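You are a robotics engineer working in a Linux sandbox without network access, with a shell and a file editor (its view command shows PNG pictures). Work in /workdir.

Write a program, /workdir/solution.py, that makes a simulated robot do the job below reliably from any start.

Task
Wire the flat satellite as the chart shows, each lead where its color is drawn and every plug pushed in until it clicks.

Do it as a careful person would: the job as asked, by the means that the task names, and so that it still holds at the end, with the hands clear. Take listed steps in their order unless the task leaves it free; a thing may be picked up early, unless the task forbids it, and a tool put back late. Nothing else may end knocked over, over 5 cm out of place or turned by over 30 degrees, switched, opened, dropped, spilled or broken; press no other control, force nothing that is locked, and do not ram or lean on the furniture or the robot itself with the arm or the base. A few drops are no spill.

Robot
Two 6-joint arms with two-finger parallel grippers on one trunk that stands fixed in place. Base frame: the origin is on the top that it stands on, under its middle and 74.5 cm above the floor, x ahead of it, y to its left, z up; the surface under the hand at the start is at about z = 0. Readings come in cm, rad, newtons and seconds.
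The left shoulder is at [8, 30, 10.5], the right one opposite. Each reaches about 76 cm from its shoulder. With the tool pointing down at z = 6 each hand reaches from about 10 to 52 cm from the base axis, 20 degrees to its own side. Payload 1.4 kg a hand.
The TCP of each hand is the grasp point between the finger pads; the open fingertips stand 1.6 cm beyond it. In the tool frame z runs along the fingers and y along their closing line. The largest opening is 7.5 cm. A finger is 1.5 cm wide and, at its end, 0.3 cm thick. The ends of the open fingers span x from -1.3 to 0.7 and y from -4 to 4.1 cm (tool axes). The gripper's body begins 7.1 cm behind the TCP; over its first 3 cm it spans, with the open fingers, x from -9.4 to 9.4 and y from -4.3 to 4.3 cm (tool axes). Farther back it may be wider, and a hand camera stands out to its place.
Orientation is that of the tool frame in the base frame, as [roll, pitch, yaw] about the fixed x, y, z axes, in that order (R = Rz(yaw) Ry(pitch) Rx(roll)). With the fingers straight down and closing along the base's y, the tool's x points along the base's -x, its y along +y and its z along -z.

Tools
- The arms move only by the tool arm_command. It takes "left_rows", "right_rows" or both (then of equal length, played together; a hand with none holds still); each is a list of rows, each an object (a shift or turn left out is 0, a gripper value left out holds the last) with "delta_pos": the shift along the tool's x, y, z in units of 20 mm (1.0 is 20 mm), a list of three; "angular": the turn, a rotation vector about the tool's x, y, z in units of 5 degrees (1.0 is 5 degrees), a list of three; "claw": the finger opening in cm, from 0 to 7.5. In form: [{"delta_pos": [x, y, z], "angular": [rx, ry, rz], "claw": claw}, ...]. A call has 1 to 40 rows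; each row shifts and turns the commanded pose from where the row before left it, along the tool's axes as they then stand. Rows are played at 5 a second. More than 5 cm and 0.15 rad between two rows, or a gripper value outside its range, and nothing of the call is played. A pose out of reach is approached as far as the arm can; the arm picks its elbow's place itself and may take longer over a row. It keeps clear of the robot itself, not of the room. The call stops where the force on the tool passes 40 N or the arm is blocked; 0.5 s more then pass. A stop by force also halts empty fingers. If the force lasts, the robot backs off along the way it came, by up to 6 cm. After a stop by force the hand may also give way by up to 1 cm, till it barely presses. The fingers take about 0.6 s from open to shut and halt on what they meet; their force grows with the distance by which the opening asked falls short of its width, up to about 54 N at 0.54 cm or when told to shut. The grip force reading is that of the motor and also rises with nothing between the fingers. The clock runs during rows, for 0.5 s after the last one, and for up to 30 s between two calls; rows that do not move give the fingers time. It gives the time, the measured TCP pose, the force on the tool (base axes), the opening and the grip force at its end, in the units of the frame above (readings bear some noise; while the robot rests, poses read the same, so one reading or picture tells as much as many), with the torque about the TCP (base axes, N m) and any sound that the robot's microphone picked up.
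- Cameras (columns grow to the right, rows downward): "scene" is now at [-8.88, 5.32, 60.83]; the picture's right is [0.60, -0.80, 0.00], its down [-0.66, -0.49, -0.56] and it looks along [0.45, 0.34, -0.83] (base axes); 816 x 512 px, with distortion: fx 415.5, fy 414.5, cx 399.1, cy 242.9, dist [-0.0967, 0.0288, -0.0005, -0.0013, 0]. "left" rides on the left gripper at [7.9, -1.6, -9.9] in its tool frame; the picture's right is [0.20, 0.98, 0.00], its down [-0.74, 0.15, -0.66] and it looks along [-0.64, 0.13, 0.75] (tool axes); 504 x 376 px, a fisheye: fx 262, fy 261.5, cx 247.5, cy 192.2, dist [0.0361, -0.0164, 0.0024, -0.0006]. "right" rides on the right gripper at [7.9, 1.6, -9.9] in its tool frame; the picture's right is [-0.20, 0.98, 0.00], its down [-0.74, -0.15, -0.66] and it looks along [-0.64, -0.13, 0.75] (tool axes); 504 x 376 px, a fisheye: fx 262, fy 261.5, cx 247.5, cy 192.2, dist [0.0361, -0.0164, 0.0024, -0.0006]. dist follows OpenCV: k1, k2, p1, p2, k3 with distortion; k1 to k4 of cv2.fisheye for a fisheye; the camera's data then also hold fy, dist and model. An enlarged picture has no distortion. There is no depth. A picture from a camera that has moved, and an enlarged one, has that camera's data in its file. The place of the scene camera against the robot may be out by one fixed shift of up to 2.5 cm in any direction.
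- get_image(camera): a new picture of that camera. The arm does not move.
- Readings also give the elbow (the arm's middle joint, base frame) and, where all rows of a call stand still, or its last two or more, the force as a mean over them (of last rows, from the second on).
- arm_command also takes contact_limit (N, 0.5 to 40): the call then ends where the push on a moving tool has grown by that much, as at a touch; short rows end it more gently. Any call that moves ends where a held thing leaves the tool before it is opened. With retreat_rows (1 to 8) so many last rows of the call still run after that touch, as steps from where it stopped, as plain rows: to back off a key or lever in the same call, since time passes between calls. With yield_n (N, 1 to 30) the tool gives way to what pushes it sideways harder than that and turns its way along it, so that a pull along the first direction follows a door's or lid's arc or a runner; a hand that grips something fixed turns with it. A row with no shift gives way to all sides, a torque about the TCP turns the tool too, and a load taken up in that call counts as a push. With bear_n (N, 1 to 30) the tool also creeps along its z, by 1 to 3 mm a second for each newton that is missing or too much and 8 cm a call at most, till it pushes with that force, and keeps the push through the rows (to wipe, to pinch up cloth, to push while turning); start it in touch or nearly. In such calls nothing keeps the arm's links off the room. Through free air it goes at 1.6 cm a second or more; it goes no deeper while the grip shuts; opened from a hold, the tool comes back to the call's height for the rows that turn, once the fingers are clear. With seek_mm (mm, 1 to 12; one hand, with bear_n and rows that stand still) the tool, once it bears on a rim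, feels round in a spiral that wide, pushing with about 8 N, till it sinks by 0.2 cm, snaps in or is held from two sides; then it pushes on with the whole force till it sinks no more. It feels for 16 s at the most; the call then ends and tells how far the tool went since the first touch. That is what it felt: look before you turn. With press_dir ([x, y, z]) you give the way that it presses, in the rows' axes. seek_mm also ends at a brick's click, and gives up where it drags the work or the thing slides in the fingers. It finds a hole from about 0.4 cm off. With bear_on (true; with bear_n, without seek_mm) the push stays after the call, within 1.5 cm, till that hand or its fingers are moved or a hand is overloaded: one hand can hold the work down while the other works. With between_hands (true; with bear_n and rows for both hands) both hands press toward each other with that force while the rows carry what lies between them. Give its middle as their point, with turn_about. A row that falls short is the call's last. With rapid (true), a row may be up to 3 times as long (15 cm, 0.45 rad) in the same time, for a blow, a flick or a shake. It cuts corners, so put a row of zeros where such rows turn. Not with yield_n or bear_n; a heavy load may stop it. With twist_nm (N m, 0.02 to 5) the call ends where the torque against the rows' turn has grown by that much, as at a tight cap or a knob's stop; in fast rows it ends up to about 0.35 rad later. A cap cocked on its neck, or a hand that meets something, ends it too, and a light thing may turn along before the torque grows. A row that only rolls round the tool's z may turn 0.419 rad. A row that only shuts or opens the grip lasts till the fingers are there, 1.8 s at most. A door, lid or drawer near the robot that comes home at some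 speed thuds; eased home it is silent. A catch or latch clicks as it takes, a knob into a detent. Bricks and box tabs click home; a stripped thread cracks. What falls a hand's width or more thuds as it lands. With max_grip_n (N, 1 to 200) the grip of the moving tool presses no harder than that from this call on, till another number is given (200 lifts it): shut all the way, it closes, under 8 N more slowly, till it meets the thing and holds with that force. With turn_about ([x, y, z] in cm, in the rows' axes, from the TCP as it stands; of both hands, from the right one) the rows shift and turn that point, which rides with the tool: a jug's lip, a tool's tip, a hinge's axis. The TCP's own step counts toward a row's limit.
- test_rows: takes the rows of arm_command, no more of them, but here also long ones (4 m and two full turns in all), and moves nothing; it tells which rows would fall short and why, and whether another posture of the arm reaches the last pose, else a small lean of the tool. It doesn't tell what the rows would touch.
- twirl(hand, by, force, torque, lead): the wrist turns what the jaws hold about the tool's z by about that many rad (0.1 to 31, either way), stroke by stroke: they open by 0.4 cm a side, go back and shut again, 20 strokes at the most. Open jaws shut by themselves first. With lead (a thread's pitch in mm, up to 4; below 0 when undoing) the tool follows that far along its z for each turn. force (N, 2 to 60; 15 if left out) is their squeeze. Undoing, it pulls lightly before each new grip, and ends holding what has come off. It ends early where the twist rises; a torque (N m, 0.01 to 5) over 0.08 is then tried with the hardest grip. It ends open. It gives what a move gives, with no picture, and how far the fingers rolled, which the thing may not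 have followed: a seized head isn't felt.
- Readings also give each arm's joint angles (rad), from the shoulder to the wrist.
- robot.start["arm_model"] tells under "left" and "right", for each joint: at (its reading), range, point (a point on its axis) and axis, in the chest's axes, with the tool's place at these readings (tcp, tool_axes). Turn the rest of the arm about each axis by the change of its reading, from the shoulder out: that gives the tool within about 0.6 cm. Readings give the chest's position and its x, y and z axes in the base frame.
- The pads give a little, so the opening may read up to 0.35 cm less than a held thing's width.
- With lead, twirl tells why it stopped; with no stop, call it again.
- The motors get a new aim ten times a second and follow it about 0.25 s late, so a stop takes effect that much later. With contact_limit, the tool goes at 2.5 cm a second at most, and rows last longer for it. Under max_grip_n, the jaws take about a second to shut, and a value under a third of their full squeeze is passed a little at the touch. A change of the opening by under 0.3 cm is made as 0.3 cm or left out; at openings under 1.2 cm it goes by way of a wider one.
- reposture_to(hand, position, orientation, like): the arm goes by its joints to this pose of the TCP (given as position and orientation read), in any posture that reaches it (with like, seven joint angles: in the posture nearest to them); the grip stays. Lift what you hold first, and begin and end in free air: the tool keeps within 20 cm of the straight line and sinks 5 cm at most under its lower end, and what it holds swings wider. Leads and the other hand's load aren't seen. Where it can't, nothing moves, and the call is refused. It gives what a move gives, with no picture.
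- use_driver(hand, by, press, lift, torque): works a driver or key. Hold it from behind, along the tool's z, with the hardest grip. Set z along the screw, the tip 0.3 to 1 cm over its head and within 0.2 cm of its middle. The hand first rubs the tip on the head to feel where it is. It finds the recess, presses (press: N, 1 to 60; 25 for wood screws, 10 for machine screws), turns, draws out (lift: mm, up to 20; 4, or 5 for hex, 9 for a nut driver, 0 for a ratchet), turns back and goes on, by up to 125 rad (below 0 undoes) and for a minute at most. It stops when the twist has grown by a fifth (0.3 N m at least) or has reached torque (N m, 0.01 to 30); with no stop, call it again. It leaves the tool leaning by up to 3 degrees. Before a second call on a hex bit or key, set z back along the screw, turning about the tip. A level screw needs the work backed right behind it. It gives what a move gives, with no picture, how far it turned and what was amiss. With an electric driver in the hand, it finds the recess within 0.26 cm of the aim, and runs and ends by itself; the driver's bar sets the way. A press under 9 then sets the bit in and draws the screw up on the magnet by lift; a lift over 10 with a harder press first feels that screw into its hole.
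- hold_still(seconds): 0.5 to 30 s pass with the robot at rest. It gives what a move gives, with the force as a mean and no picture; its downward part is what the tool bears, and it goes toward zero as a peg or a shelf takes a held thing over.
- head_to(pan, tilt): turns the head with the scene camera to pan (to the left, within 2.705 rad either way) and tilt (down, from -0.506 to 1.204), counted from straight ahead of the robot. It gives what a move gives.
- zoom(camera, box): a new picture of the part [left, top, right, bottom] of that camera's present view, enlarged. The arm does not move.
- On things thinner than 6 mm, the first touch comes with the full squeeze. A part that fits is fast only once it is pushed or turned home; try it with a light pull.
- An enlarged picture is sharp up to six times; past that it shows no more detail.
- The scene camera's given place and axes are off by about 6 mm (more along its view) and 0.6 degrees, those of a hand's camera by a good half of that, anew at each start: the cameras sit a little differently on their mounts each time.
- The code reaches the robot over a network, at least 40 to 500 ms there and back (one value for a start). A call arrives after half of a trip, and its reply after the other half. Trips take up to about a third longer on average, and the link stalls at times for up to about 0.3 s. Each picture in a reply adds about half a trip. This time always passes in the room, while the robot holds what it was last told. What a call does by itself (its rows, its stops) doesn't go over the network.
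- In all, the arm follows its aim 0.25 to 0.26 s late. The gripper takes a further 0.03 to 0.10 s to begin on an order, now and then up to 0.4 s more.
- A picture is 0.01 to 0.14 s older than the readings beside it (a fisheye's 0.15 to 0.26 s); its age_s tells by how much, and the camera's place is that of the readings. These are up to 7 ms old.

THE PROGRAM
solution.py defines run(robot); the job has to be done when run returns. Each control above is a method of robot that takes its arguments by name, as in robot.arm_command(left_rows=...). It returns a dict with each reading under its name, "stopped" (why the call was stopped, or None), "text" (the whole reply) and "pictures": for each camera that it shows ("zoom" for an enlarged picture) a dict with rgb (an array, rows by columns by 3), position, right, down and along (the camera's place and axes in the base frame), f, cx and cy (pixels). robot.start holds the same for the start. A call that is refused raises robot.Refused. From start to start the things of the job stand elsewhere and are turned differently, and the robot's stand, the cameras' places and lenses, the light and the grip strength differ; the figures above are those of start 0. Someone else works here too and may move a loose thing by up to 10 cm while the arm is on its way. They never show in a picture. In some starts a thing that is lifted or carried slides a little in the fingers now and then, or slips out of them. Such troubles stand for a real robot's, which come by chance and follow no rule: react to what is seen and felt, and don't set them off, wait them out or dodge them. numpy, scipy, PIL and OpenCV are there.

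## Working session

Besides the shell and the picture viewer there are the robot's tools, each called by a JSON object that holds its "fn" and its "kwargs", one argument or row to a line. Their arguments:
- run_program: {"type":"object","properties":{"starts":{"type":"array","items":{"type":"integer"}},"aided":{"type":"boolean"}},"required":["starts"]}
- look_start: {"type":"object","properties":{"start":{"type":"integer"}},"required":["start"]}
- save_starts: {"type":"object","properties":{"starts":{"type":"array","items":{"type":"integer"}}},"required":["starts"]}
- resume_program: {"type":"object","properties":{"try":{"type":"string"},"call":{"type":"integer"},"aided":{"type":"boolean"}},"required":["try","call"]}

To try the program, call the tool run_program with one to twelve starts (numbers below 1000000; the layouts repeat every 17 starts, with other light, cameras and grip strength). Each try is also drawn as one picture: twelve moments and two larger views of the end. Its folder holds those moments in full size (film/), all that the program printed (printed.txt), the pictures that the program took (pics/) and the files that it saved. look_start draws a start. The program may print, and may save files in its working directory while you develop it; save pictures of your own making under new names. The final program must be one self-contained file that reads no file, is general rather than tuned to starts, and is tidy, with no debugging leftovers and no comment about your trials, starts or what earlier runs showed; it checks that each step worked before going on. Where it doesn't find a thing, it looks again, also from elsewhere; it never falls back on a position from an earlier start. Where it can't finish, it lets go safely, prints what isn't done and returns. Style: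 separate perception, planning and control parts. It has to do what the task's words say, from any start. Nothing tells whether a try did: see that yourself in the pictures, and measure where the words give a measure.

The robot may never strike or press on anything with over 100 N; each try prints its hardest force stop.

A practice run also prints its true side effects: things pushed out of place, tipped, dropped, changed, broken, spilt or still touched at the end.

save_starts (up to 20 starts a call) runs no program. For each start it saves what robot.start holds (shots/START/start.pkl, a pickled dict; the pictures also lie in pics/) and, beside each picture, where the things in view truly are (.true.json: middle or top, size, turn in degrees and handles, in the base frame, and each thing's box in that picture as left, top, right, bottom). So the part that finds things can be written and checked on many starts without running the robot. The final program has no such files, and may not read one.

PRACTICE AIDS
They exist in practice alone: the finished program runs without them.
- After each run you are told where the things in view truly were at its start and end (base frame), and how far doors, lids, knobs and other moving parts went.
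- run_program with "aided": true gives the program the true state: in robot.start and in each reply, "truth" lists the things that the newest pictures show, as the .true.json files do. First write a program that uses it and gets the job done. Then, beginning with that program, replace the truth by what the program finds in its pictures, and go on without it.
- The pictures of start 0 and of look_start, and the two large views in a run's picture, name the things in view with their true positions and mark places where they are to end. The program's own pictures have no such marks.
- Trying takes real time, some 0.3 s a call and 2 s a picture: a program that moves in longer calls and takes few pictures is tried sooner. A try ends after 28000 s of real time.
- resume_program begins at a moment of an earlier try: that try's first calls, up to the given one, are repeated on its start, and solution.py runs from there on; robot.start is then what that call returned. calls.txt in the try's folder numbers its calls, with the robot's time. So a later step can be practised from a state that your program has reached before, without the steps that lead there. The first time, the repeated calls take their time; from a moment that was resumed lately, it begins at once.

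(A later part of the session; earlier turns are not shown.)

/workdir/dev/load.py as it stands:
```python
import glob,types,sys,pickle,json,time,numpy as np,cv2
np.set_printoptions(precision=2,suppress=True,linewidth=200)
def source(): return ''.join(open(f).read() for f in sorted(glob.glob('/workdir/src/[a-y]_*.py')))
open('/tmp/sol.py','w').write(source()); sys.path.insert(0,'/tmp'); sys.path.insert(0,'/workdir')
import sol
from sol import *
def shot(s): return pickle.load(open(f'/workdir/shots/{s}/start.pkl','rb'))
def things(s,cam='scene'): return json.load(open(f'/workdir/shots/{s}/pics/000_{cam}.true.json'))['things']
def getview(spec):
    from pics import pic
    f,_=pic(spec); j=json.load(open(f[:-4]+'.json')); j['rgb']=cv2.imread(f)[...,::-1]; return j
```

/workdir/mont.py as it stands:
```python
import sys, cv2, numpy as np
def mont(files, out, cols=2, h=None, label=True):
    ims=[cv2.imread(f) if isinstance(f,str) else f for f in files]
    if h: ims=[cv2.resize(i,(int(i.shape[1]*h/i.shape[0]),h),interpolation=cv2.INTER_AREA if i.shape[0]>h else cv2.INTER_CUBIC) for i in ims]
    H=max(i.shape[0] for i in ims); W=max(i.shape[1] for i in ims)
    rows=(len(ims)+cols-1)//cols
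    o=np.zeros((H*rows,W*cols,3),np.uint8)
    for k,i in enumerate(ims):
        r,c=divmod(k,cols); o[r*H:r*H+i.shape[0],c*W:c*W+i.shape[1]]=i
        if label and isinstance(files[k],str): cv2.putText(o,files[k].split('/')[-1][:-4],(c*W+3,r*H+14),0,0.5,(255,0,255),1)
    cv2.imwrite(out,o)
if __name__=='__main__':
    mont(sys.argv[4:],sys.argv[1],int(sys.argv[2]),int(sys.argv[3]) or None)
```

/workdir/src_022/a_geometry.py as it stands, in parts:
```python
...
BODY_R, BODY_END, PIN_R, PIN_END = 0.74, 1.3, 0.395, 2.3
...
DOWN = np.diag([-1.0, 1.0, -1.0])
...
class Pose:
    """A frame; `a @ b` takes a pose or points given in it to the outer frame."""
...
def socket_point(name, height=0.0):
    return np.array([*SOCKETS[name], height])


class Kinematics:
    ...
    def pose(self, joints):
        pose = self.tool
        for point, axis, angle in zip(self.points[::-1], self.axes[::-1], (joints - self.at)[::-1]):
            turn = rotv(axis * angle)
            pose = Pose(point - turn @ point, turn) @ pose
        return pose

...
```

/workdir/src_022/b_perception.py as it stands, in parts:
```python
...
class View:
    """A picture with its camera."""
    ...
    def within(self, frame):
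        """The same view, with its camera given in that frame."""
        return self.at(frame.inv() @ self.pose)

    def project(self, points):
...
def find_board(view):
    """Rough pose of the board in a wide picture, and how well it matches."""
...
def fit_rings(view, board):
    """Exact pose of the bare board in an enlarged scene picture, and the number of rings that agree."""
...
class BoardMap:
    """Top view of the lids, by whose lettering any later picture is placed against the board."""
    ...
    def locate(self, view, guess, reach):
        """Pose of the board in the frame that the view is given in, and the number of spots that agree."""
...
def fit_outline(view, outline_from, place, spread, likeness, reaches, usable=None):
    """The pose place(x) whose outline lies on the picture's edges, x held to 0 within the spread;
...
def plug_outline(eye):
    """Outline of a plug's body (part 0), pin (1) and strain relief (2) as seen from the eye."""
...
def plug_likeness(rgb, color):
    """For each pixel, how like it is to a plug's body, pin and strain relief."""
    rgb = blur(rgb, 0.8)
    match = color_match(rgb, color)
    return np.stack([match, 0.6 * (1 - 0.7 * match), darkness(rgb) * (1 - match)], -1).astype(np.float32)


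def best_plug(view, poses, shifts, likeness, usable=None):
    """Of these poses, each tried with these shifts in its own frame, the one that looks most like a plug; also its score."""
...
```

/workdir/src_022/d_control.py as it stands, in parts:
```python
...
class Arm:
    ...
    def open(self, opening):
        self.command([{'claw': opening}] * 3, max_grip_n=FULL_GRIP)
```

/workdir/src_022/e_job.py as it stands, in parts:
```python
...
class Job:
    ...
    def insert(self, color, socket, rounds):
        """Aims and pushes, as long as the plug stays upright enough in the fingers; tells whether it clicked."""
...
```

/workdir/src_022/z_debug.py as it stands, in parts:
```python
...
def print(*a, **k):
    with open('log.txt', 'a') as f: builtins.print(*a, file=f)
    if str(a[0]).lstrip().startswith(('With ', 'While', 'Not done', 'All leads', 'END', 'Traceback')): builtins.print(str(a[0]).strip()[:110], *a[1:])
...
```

```bash
cd /workdir/dev && cat > insp.py <<'E'
from load import *
import re
COL={'POWER BAT':'red','BATTERY OUT':'red','POWER A':'orange','COMPUTER POWER':'orange','POWER B':'yellow','RADIO POWER':'yellow','RADIO LINK':'blue','COMPUTER LINK':'blue','COMPUTER SUN':'green','SENSOR OUT':'green'}
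def height(view,socket,color):
    likeness=plug_likeness(view.rgb,color)
    shifts=np.array(list(itertools.product((-0.1,0,0.1),(-0.1,0,0.1),np.arange(-1.0,0.31,0.1))))
    first,score=best_plug(view,[Pose(socket_point(socket,BODY_END),DOWN)],shifts,likeness)
    plug,found=fit_outline(view,plug_outline,lambda x:Pose(np.r_[socket_point(socket)[:2],first.p[2]]+x,DOWN),np.array([0.03,0.03,0.3]),likeness,(0.2,0.12,0.08))
    return score,first.p[2]-BODY_END,plug.p[2]-BODY_END,found[0]
ims=[]
for d in sorted(glob.glob('/workdir/runs/'+sys.argv[1])):
    r=d.split('/')[-1]; L=open(d+'/log.txt').read()
    cs=re.findall(r'#(\d+) inspect',L)
    if not cs: continue
    v=View(getview(r+':5')); rough,m=find_board(View(getview(r+':4'))); b,n=fit_rings(v,rough); M=BoardMap(v,b)
    v=View(getview(r+':'+cs[-1])); b2,n=M.locate(v,b,4.0)
    out=[height(v.within(b2),s,c) for s,c in COL.items()]
    print(r,n,' '.join('%s %.2f %+.2f/%.2f|'%(s[0]+s.split()[1][0],o[0],o[2],o[3]) for s,o in zip(COL,out)))
    if r[-1] in '94' and r[-2:]!='t4': ims.append(v.rgb[...,::-1])
from mont import mont
mont(ims,'/workdir/v/a.png',2,None)
E
python3 insp.py '022_*'
```

```text
022_start0 64 PB -0.24 +0.92/0.00| BO -0.25 -0.01/0.00| PA 0.45 -0.40/0.69| CP 0.41 +0.33/0.80| PB 0.31 -0.39/0.52| RP 0.49 +0.03/0.97| RL 0.31 -0.04/0.61| CL 0.49 -0.00/0.78| CS 0.51 +0.04/0.98| SO 0.54 -0.01/0.98|
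022_start1 56 PB 0.48 +0.00/0.85| BO 0.60 +0.03/1.00| PA 0.37 -0.24/0.57| CP 0.52 +0.04/0.97| PB 0.52 -0.30/0.68| RP 0.58 -0.03/0.98| RL 0.55 +0.02/1.00| CL 0.49 -0.05/0.99| CS 0.58 -0.01/1.00| SO 0.60 -0.01/0.98|
022_start10 51 PB 0.52 +0.04/0.98| BO 0.60 -0.01/1.00| PA 0.43 +0.03/0.81| CP 0.48 -0.01/0.98| PB 0.50 -0.34/0.60| RP 0.48 +0.08/0.93| RL 0.28 +0.04/0.66| CL 0.49 -0.01/1.00| CS 0.56 -0.02/1.00| SO 0.59 -0.01/1.00|
022_start11 53 PB 0.30 +0.10/0.58| BO 0.56 +0.06/1.00| PA 0.49 +0.02/0.97| CP 0.51 +0.18/1.00| PB 0.43 -0.34/0.65| RP 0.50 +0.02/0.92| RL 0.39 +0.04/0.85| CL 0.47 +0.09/0.97| CS 0.51 +0.00/0.96| SO 0.54 +0.00/0.98|
022_start14 56 PB 0.54 +0.02/0.98| BO 0.54 -0.00/1.00| PA 0.48 -0.11/0.87| CP 0.47 -0.09/0.78| PB 0.42 -0.01/0.84| RP 0.52 -0.03/0.93| RL -0.21 +0.58/0.00| CL 0.49 +0.14/0.93| CS 0.51 -0.15/0.89| SO 0.56 -0.07/0.98|
022_start2 55 PB 0.51 +0.03/0.92| BO 0.60 +0.01/1.00| PA 0.46 +0.03/0.96| CP 0.52 +0.03/1.00| PB 0.34 -0.36/0.67| RP 0.52 -0.00/0.96| RL 0.40 +0.02/0.80| CL 0.45 -0.01/0.99| CS 0.55 -0.04/0.98| SO 0.54 -0.00/0.89|
022_start4 62 PB 0.41 -0.00/0.84| BO 0.51 -0.02/1.00| PA -0.20 +0.13/0.00| CP 0.47 +0.06/1.00| PB 0.48 -0.03/0.90| RP 0.43 +0.02/0.81| RL 0.49 -0.01/0.94| CL 0.47 -0.04/0.98| CS 0.52 -0.07/0.98| SO 0.51 +0.02/1.00|
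022_start5 56 PB 0.23 +0.01/0.58| BO 0.55 +0.09/1.00| PA 0.26 -0.45/0.54| CP 0.43 +0.01/0.98| PB 0.48 -0.29/0.61| RP 0.37 +0.00/0.70| RL 0.30 +0.04/0.70| CL 0.51 +0.01/0.96| CS 0.52 -0.08/0.98| SO 0.53 -0.03/1.00|
022_start7 50 PB -0.25 +0.16/0.00| BO 0.55 +0.21/0.89| PA 0.45 -0.41/0.69| CP 0.41 +0.01/0.97| PB 0.53 +0.04/0.87| RP 0.29 +0.05/0.70| RL 0.54 +0.11/1.00| CL 0.51 +0.03/1.00| CS 0.57 +0.04/1.00| SO 0.50 +0.03/0.99|
022_start9 58 PB -0.23 +0.21/0.00| BO 0.39 -0.03/0.88| PA 0.40 -0.41/0.59| CP 0.43 +0.00/0.98| PB 0.48 +0.01/0.96| RP 0.52 +0.01/0.91| RL 0.26 +0.11/0.61| CL 0.45 +0.23/0.87| CS 0.54 +0.00/1.00| SO 0.45 -0.20/0.78|
```

View /workdir/v/a.png

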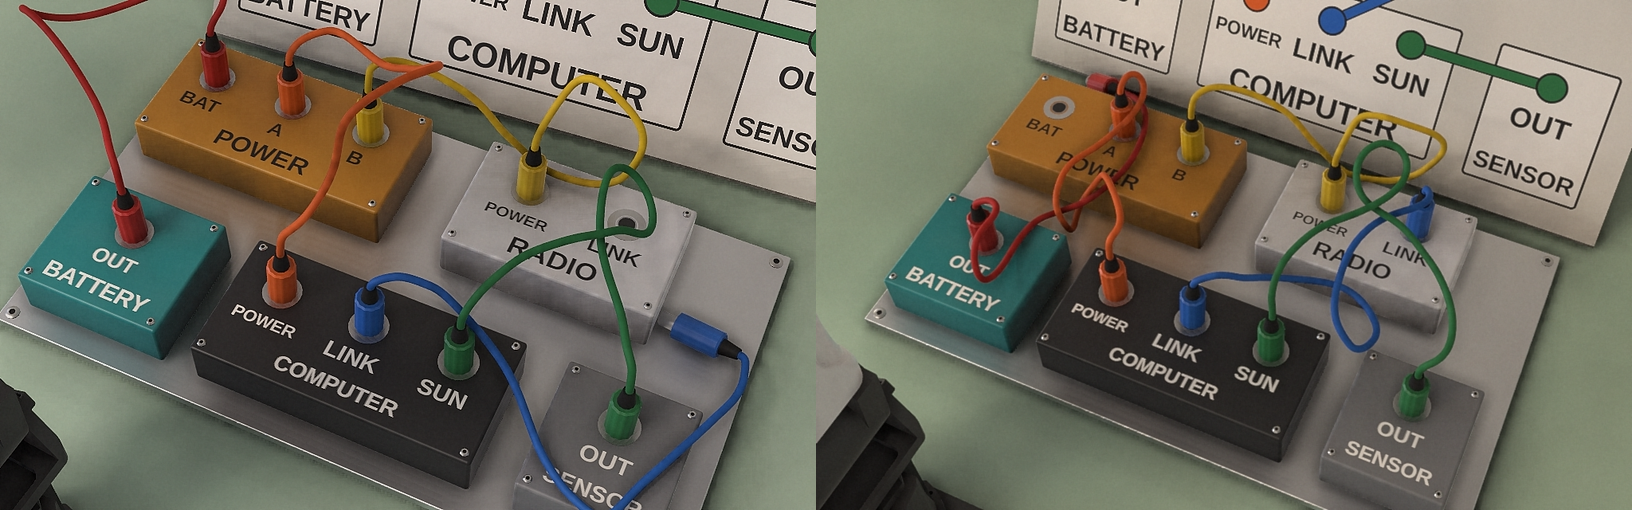

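```bash
cd /workdir/dev && sed -i 's/likeness=plug_likeness(view.rgb,color)/likeness=plug_likeness(view.rgb,color)*np.float32([1,0,1])/; s/np.arange(-1.0,0.31,0.1)/np.arange(-0.8,0.11,0.1)/' insp.py && python3 insp.py '022_*'; python3 - <<'E'
import cv2,sys
sys.path.insert(0,'/workdir')
from load import *
ims=[]
import re
for r in ('022_start0','022_start1','022_start5','022_start11'):
    L=open(f'/workdir/runs/{r}/log.txt').read(); cs=re.findall(r'#(\d+) inspect',L)
    v=View(getview(r+':5')); rough,m=find_board(View(getview(r+':4'))); b,n=fit_rings(v,rough); M=BoardMap(v,b)
    v=View(getview(r+':'+cs[-1])); b2,n=M.locate(v,b,4.0); w=v.within(b2)
    for s in ('POWER A','POWER B','COMPUTER POWER'):
        P=Pose(socket_point(s,BODY_END),DOWN); o=plug_outline(w.within(P).pose.p); px=w.project(P@o.points); c=w.project(P.p).astype(int)
        im=cv2.resize(v.rgb[c[1]-55:c[1]+45,c[0]-35:c[0]+35,::-1],None,fx=4,fy=4,interpolation=cv2.INTER_CUBIC)
        for p in px[o.part!=1]: cv2.circle(im,tuple(((p-c+[35,55]+0.5)*4).astype(int)),1,(255,0,255),-1)
        ims.append(im)
from mont import mont
mont(ims,'/workdir/v/a.png',6,None)
E
```

```text
022_start0 64 PB -0.26 +0.80/0.00| BO -0.26 +0.00/0.00| PA 0.41 +0.04/0.96| CP 0.41 +0.33/0.81| PB 0.28 +0.03/0.58| RP 0.49 +0.03/0.97| RL 0.28 -0.05/0.61| CL 0.49 +0.00/0.81| CS 0.52 +0.05/1.00| SO 0.54 +0.00/0.98|
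022_start1 56 PB 0.45 +0.00/0.85| BO 0.59 +0.02/1.00| PA 0.33 -0.03/0.74| CP 0.53 +0.04/0.97| PB 0.51 -0.00/0.88| RP 0.58 -0.04/0.94| RL 0.55 +0.02/1.00| CL 0.49 -0.04/0.99| CS 0.58 -0.02/1.00| SO 0.59 -0.01/0.98|
022_start10 51 PB 0.51 +0.04/0.98| BO 0.59 -0.02/1.00| PA 0.42 +0.02/0.81| CP 0.49 -0.01/0.98| PB 0.48 +0.01/0.88| RP 0.49 +0.07/0.95| RL 0.28 +0.03/0.66| CL 0.50 -0.00/1.00| CS 0.56 -0.02/1.00| SO 0.58 +0.00/1.00|
022_start11 53 PB 0.28 +0.08/0.57| BO 0.55 +0.06/1.00| PA 0.47 +0.02/0.97| CP 0.52 +0.19/1.00| PB 0.40 +0.03/0.95| RP 0.51 +0.02/0.98| RL 0.38 +0.04/0.85| CL 0.45 +0.10/0.95| CS 0.52 +0.01/0.96| SO 0.55 +0.01/0.98|
022_start14 56 PB 0.54 +0.02/1.00| BO 0.53 -0.00/1.00| PA 0.46 -0.11/0.83| CP 0.47 -0.07/0.76| PB 0.42 -0.01/0.84| RP 0.52 -0.03/0.91| RL -0.23 +0.80/0.00| CL 0.49 +0.14/0.93| CS 0.52 -0.12/0.94| SO 0.55 -0.06/0.96|
022_start2 55 PB 0.50 +0.02/0.91| BO 0.58 +0.00/1.00| PA 0.45 +0.02/0.92| CP 0.52 +0.03/0.98| PB 0.33 +0.06/0.78| RP 0.52 -0.01/0.96| RL 0.39 +0.02/0.78| CL 0.45 -0.01/1.00| CS 0.54 -0.03/0.98| SO 0.54 +0.00/0.91|
022_start4 62 PB 0.41 -0.01/0.88| BO 0.52 -0.01/1.00| PA -0.22 +0.20/0.00| CP 0.48 +0.06/1.00| PB 0.47 -0.02/0.91| RP 0.44 +0.03/0.85| RL 0.49 -0.00/0.94| CL 0.49 -0.04/0.98| CS 0.53 -0.06/0.98| SO 0.52 +0.03/1.00|
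022_start5 56 PB 0.21 -0.00/0.57| BO 0.55 +0.09/1.00| PA 0.19 +0.03/0.70| CP 0.39 +0.01/0.98| PB 0.45 +0.01/0.97| RP 0.37 +0.00/0.70| RL 0.30 +0.03/0.70| CL 0.50 +0.00/0.96| CS 0.51 -0.08/0.98| SO 0.53 -0.02/1.00|
022_start7 50 PB -0.26 +0.10/0.00| BO 0.55 +0.22/0.87| PA 0.42 +0.04/0.89| CP 0.41 +0.03/0.95| PB 0.52 +0.03/0.88| RP 0.29 +0.05/0.69| RL 0.54 +0.12/1.00| CL 0.51 +0.03/1.00| CS 0.58 +0.04/0.98| SO 0.51 +0.03/0.99|
022_start9 58 PB -0.25 +0.50/0.00| BO 0.38 -0.03/0.86| PA 0.35 +0.04/0.82| CP 0.41 +0.00/1.00| PB 0.49 +0.01/0.96| RP 0.52 +0.01/0.93| RL 0.25 +0.41/0.53| CL 0.45 +0.23/0.85| CS 0.54 +0.01/1.00| SO 0.46 -0.07/0.83|
```

View /workdir/v/a.png

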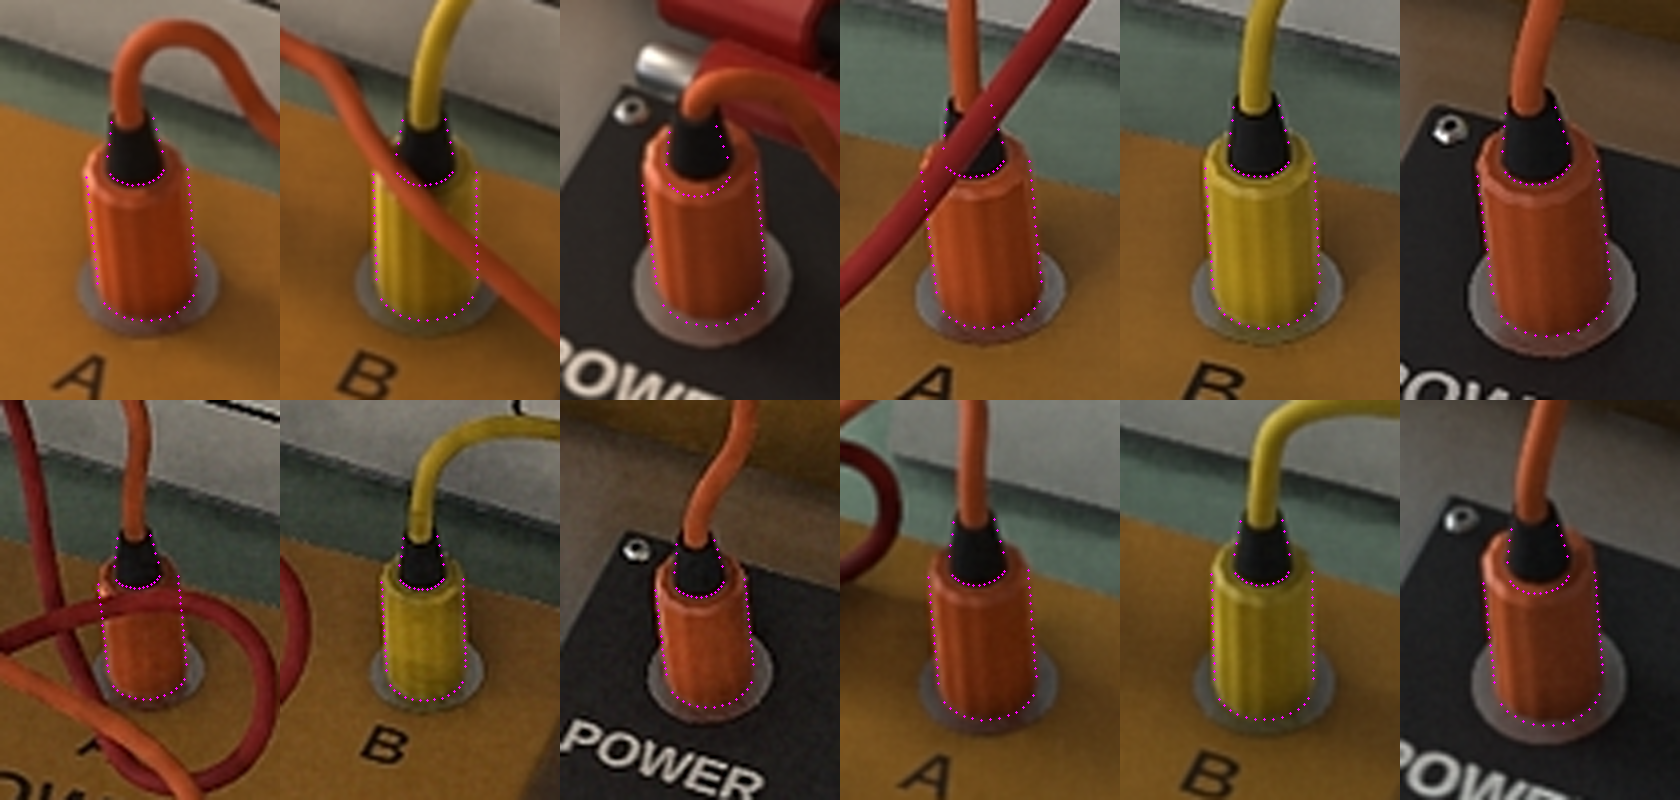

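```bash
cd /workdir && for s in 0 11 14 7 9 5 1; do echo -n "$s: "; grep -B1 "clicked" runs/022_start$s/log.txt | grep -v '^--' | paste - - | sed -E 's/.*push \[ *([-0-9.]+) +([-0-9.]+) +([-0-9.]+) *\] F \[.*, (.*)\] ([0-9.]+) snap.*into (.)[A-Z]* (.).*/\6\7 \3 F\4\/\5/' | tr '\n' '|'; echo; done
```

```text
0: PB -1.09 F15.3/16.0|RP -1.19 F16.0/16.0|RL -1.26 F16.0/16.0|CL -1.28 F15.4/16.0|CP -1.21 F13.3/16.0|PA -1.26 F16.0/16.0|SO -1.23 F15.8/16.0|CS -0.99 F14.5/16.0|
11: PB -1.21 F14.8/16.0|RP -1.31 F16.5/16.0|CL -1.03 F15.2/16.0|RL -1.37 F14.4/16.0|PA -1.21 F15.0/16.0|CP -1.22 F15.0/16.0|SO -1.23 F16.0/16.0|CS -1.17 F16.5/16.0|BO -1.11 F13.5/16.0|PB -1.07 F17.1/16.0|
14: PB -1.23 F16.2/16.0|RP -1.27 F17.3/16.0|RL -1.29 F16.7/16.0|CL -1.49 F18.5/20.0|CP -1.23 F12.0/16.0|PA -1.25 F14.4/16.0|SO -1.31 F14.5/16.0|CS -1.56 F18.2/20.0|BO -1.24 F17.4/20.0|PB -1.24 F16.2/16.0|
7: PB -1.27 F12.3/16.0|RP -1.22 F14.3/16.0|CL -1.24 F15.9/20.0|RL -1.16 F15.9/16.0|CP -1.32 F15.3/20.0|PA -1.18 F13.8/16.0|SO -1.27 F15.9/16.0|CS -1.29 F13.3/16.0|BO -1.11 F14.1/20.0|
9: PB -1.26 F15.1/16.0|RP -1.22 F16.8/16.0|RL -1.22 F15.5/16.0|CL -1.22 F14.7/16.0|CP -1.21 F13.0/16.0|PA -1.19 F13.7/16.0|SO -1.26 F12.6/16.0|CS -1.15 F14.3/16.0|BO -1.22 F14.1/16.0|
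5: PB -1.21 F15.0/16.0|RP -1.38 F14.5/16.0|CL -1.21 F14.9/16.0|RL -1.24 F17.3/16.0|PA -1.18 F13.8/16.0|CP -1.02 F15.5/16.0|SO -1.26 F13.6/16.0|CS -1.3 F15.2/16.0|BO -0.97 F16.5/16.0|PB -1.32 F17.0/16.0|
1: PB -1.05 F16.5/16.0|RP -1.24 F16.0/16.0|CL -1.18 F16.6/16.0|RL -1.3 F15.5/16.0|PA -1.12 F16.1/16.0|CP -0.99 F17.0/16.0|SO -1.2 F16.0/16.0|CS -1.06 F16.3/16.0|BO -1.04 F13.7/16.0|PB -1.02 F16.1/16.0|
```

```bash
cd /workdir && cat > dev/push3.py <<'E'
import re,glob,sys
for d in sorted(glob.glob('/workdir/runs/'+sys.argv[1])):
    cur=None; out=[]
    for l in open(d+'/log.txt'):
        if 'before push' in l: cur=[d.split('start')[1]+' '+l.split()[1]+' '+''.join(re.findall(r'TRUE (\[.*\])',l)),[],'']; out.append(cur)
        elif ' push [' in l:
            m=re.search(r'push \[(.*?)\] F \[.*, (.*)\] (\S+) ?(.*)',l); cur[1].append('%.2f'%-float(m[1].split()[2])); cur[2]=m[4]
        elif ' missed' in l and 'With' not in l: cur[2]='MISS '+''.join(re.findall(r'TRUE (\[.*\])',l))
    for c in out:
        if 'MISS' in c[2] or len(c[1])>7 or len(sys.argv)>2: print(c[0],' '.join(c[1]),c[2])
E
python3 dev/push3.py '022_*'
```

```text
0 #43 [34.9, 25.0, 6.4] 0.07 0.13 0.16 0.18 MISS [35.2, 25.0, 5.9]
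0 #253 [23.5, 24.5, 6.2] 0.02 0.12 0.23 0.38 MISS [23.4, 24.5, 5.5]
0 #264 [24.0, 24.6, 5.9] -0.44 -0.42 -0.40 -0.30 MISS [24.0, 24.6, 5.9]
1 #408 [33.3, 14.5, 6.5] 0.11 0.12 0.14 0.14 MISS [33.3, 14.5, 5.9]
1 #470 [33.5, 33.5, 6.2] -0.06 0.12 0.22 0.37 MISS [33.5, 33.5, 5.4]
1 #481 [34.1, 33.6, 5.9] -0.41 -0.42 -0.40 -0.39 MISS [34.1, 33.6, 5.9]
1 #492 [33.4, 33.5, 6.3] -0.12 0.06 0.20 0.36 MISS [33.5, 33.5, 5.5]
1 #503 [33.9, 33.6, 5.9] -0.41 -0.41 -0.39 -0.38 MISS [34.0, 33.6, 5.9]
1 #518 [33.6, 33.5, 6.2] -0.07 0.08 0.19 0.38 MISS [33.5, 33.5, 5.4]
1 #529 [34.0, 33.4, 5.9] -0.44 -0.43 -0.41 -0.40 MISS [34.0, 33.4, 5.9]
10 #44 [44.9, 24.9, 6.1] 0.09 0.15 0.20 0.25 MISS [45.1, 25.0, 5.9]
10 #242 [33.3, 24.5, 6.1] -0.02 0.07 0.21 0.37 MISS [33.4, 24.5, 5.6]
10 #253 [33.7, 24.5, 6.0] -0.35 -0.32 -0.26 -0.23 MISS [33.7, 24.5, 5.9]
10 #265 [33.4, 24.5, 6.2] -0.05 0.08 0.22 0.32 MISS [33.4, 24.5, 5.6]
10 #277 [33.8, 24.5, 6.0] -0.27 -0.26 -0.23 -0.19 MISS [33.8, 24.5, 5.9]
11 #144 [28.5, 19.4, 6.0] -0.07 0.00 0.11 0.29 MISS [28.5, 19.5, 5.5]
11 #155 [28.8, 19.4, 5.9] -0.43 -0.40 -0.39 -0.38 MISS [28.8, 19.4, 5.9]
11 #168 [28.5, 19.4, 6.3] 0.00 0.02 0.05 0.07 MISS [28.5, 19.5, 5.9]
11 #341 [28.3, 6.0, 6.4] -0.06 0.09 0.13 0.15 MISS [28.2, 6.1, 5.9]
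14 #123 [34.8, 9.7, 6.4] -0.09 0.16 0.21 0.29 MISS [34.6, 9.7, 5.9]
14 #453 [23.5, 33.6, 6.1] -0.01 0.06 0.15 0.36 MISS [23.5, 33.5, 5.4]
14 #464 [23.7, 33.9, 5.9] -0.43 -0.42 -0.40 -0.38 MISS [23.7, 33.8, 5.9]
2 #466 [33.6, 33.5, 6.1] -0.03 0.10 0.23 0.34 MISS [33.5, 33.5, 5.5]
2 #477 [34.0, 33.6, 5.9] -0.42 -0.43 -0.38 -0.36 MISS [34.0, 33.6, 5.9]
4 #42 [29.8, 24.9, 6.5] 0.12 0.14 0.17 0.22 MISS [29.8, 24.9, 5.9]
4 #264 [18.5, 24.5, 6.1] 0.01 0.09 0.19 0.31 MISS [18.4, 24.5, 5.5]
4 #276 [18.6, 24.8, 5.9] -0.42 -0.40 -0.29 -0.25 MISS [18.6, 24.8, 5.9]
4 #288 [18.4, 24.4, 6.3] -0.01 0.02 0.04 0.07 MISS [18.3, 24.5, 5.9]
7 #122 [23.5, 19.5, 6.3] 0.01 0.01 0.04 0.07 MISS [23.6, 19.4, 5.9]
9 #174 [23.5, 19.6, 6.1] -0.00 0.12 0.23 0.37 MISS [23.4, 19.5, 5.5]
9 #187 [24.1, 19.5, 5.9] -0.44 -0.43 -0.40 -0.33 MISS [24.1, 19.5, 5.9]
9 #505 [23.3, 33.5, 6.3] 0.03 0.03 0.05 0.16 MISS [23.5, 33.6, 5.9]
```

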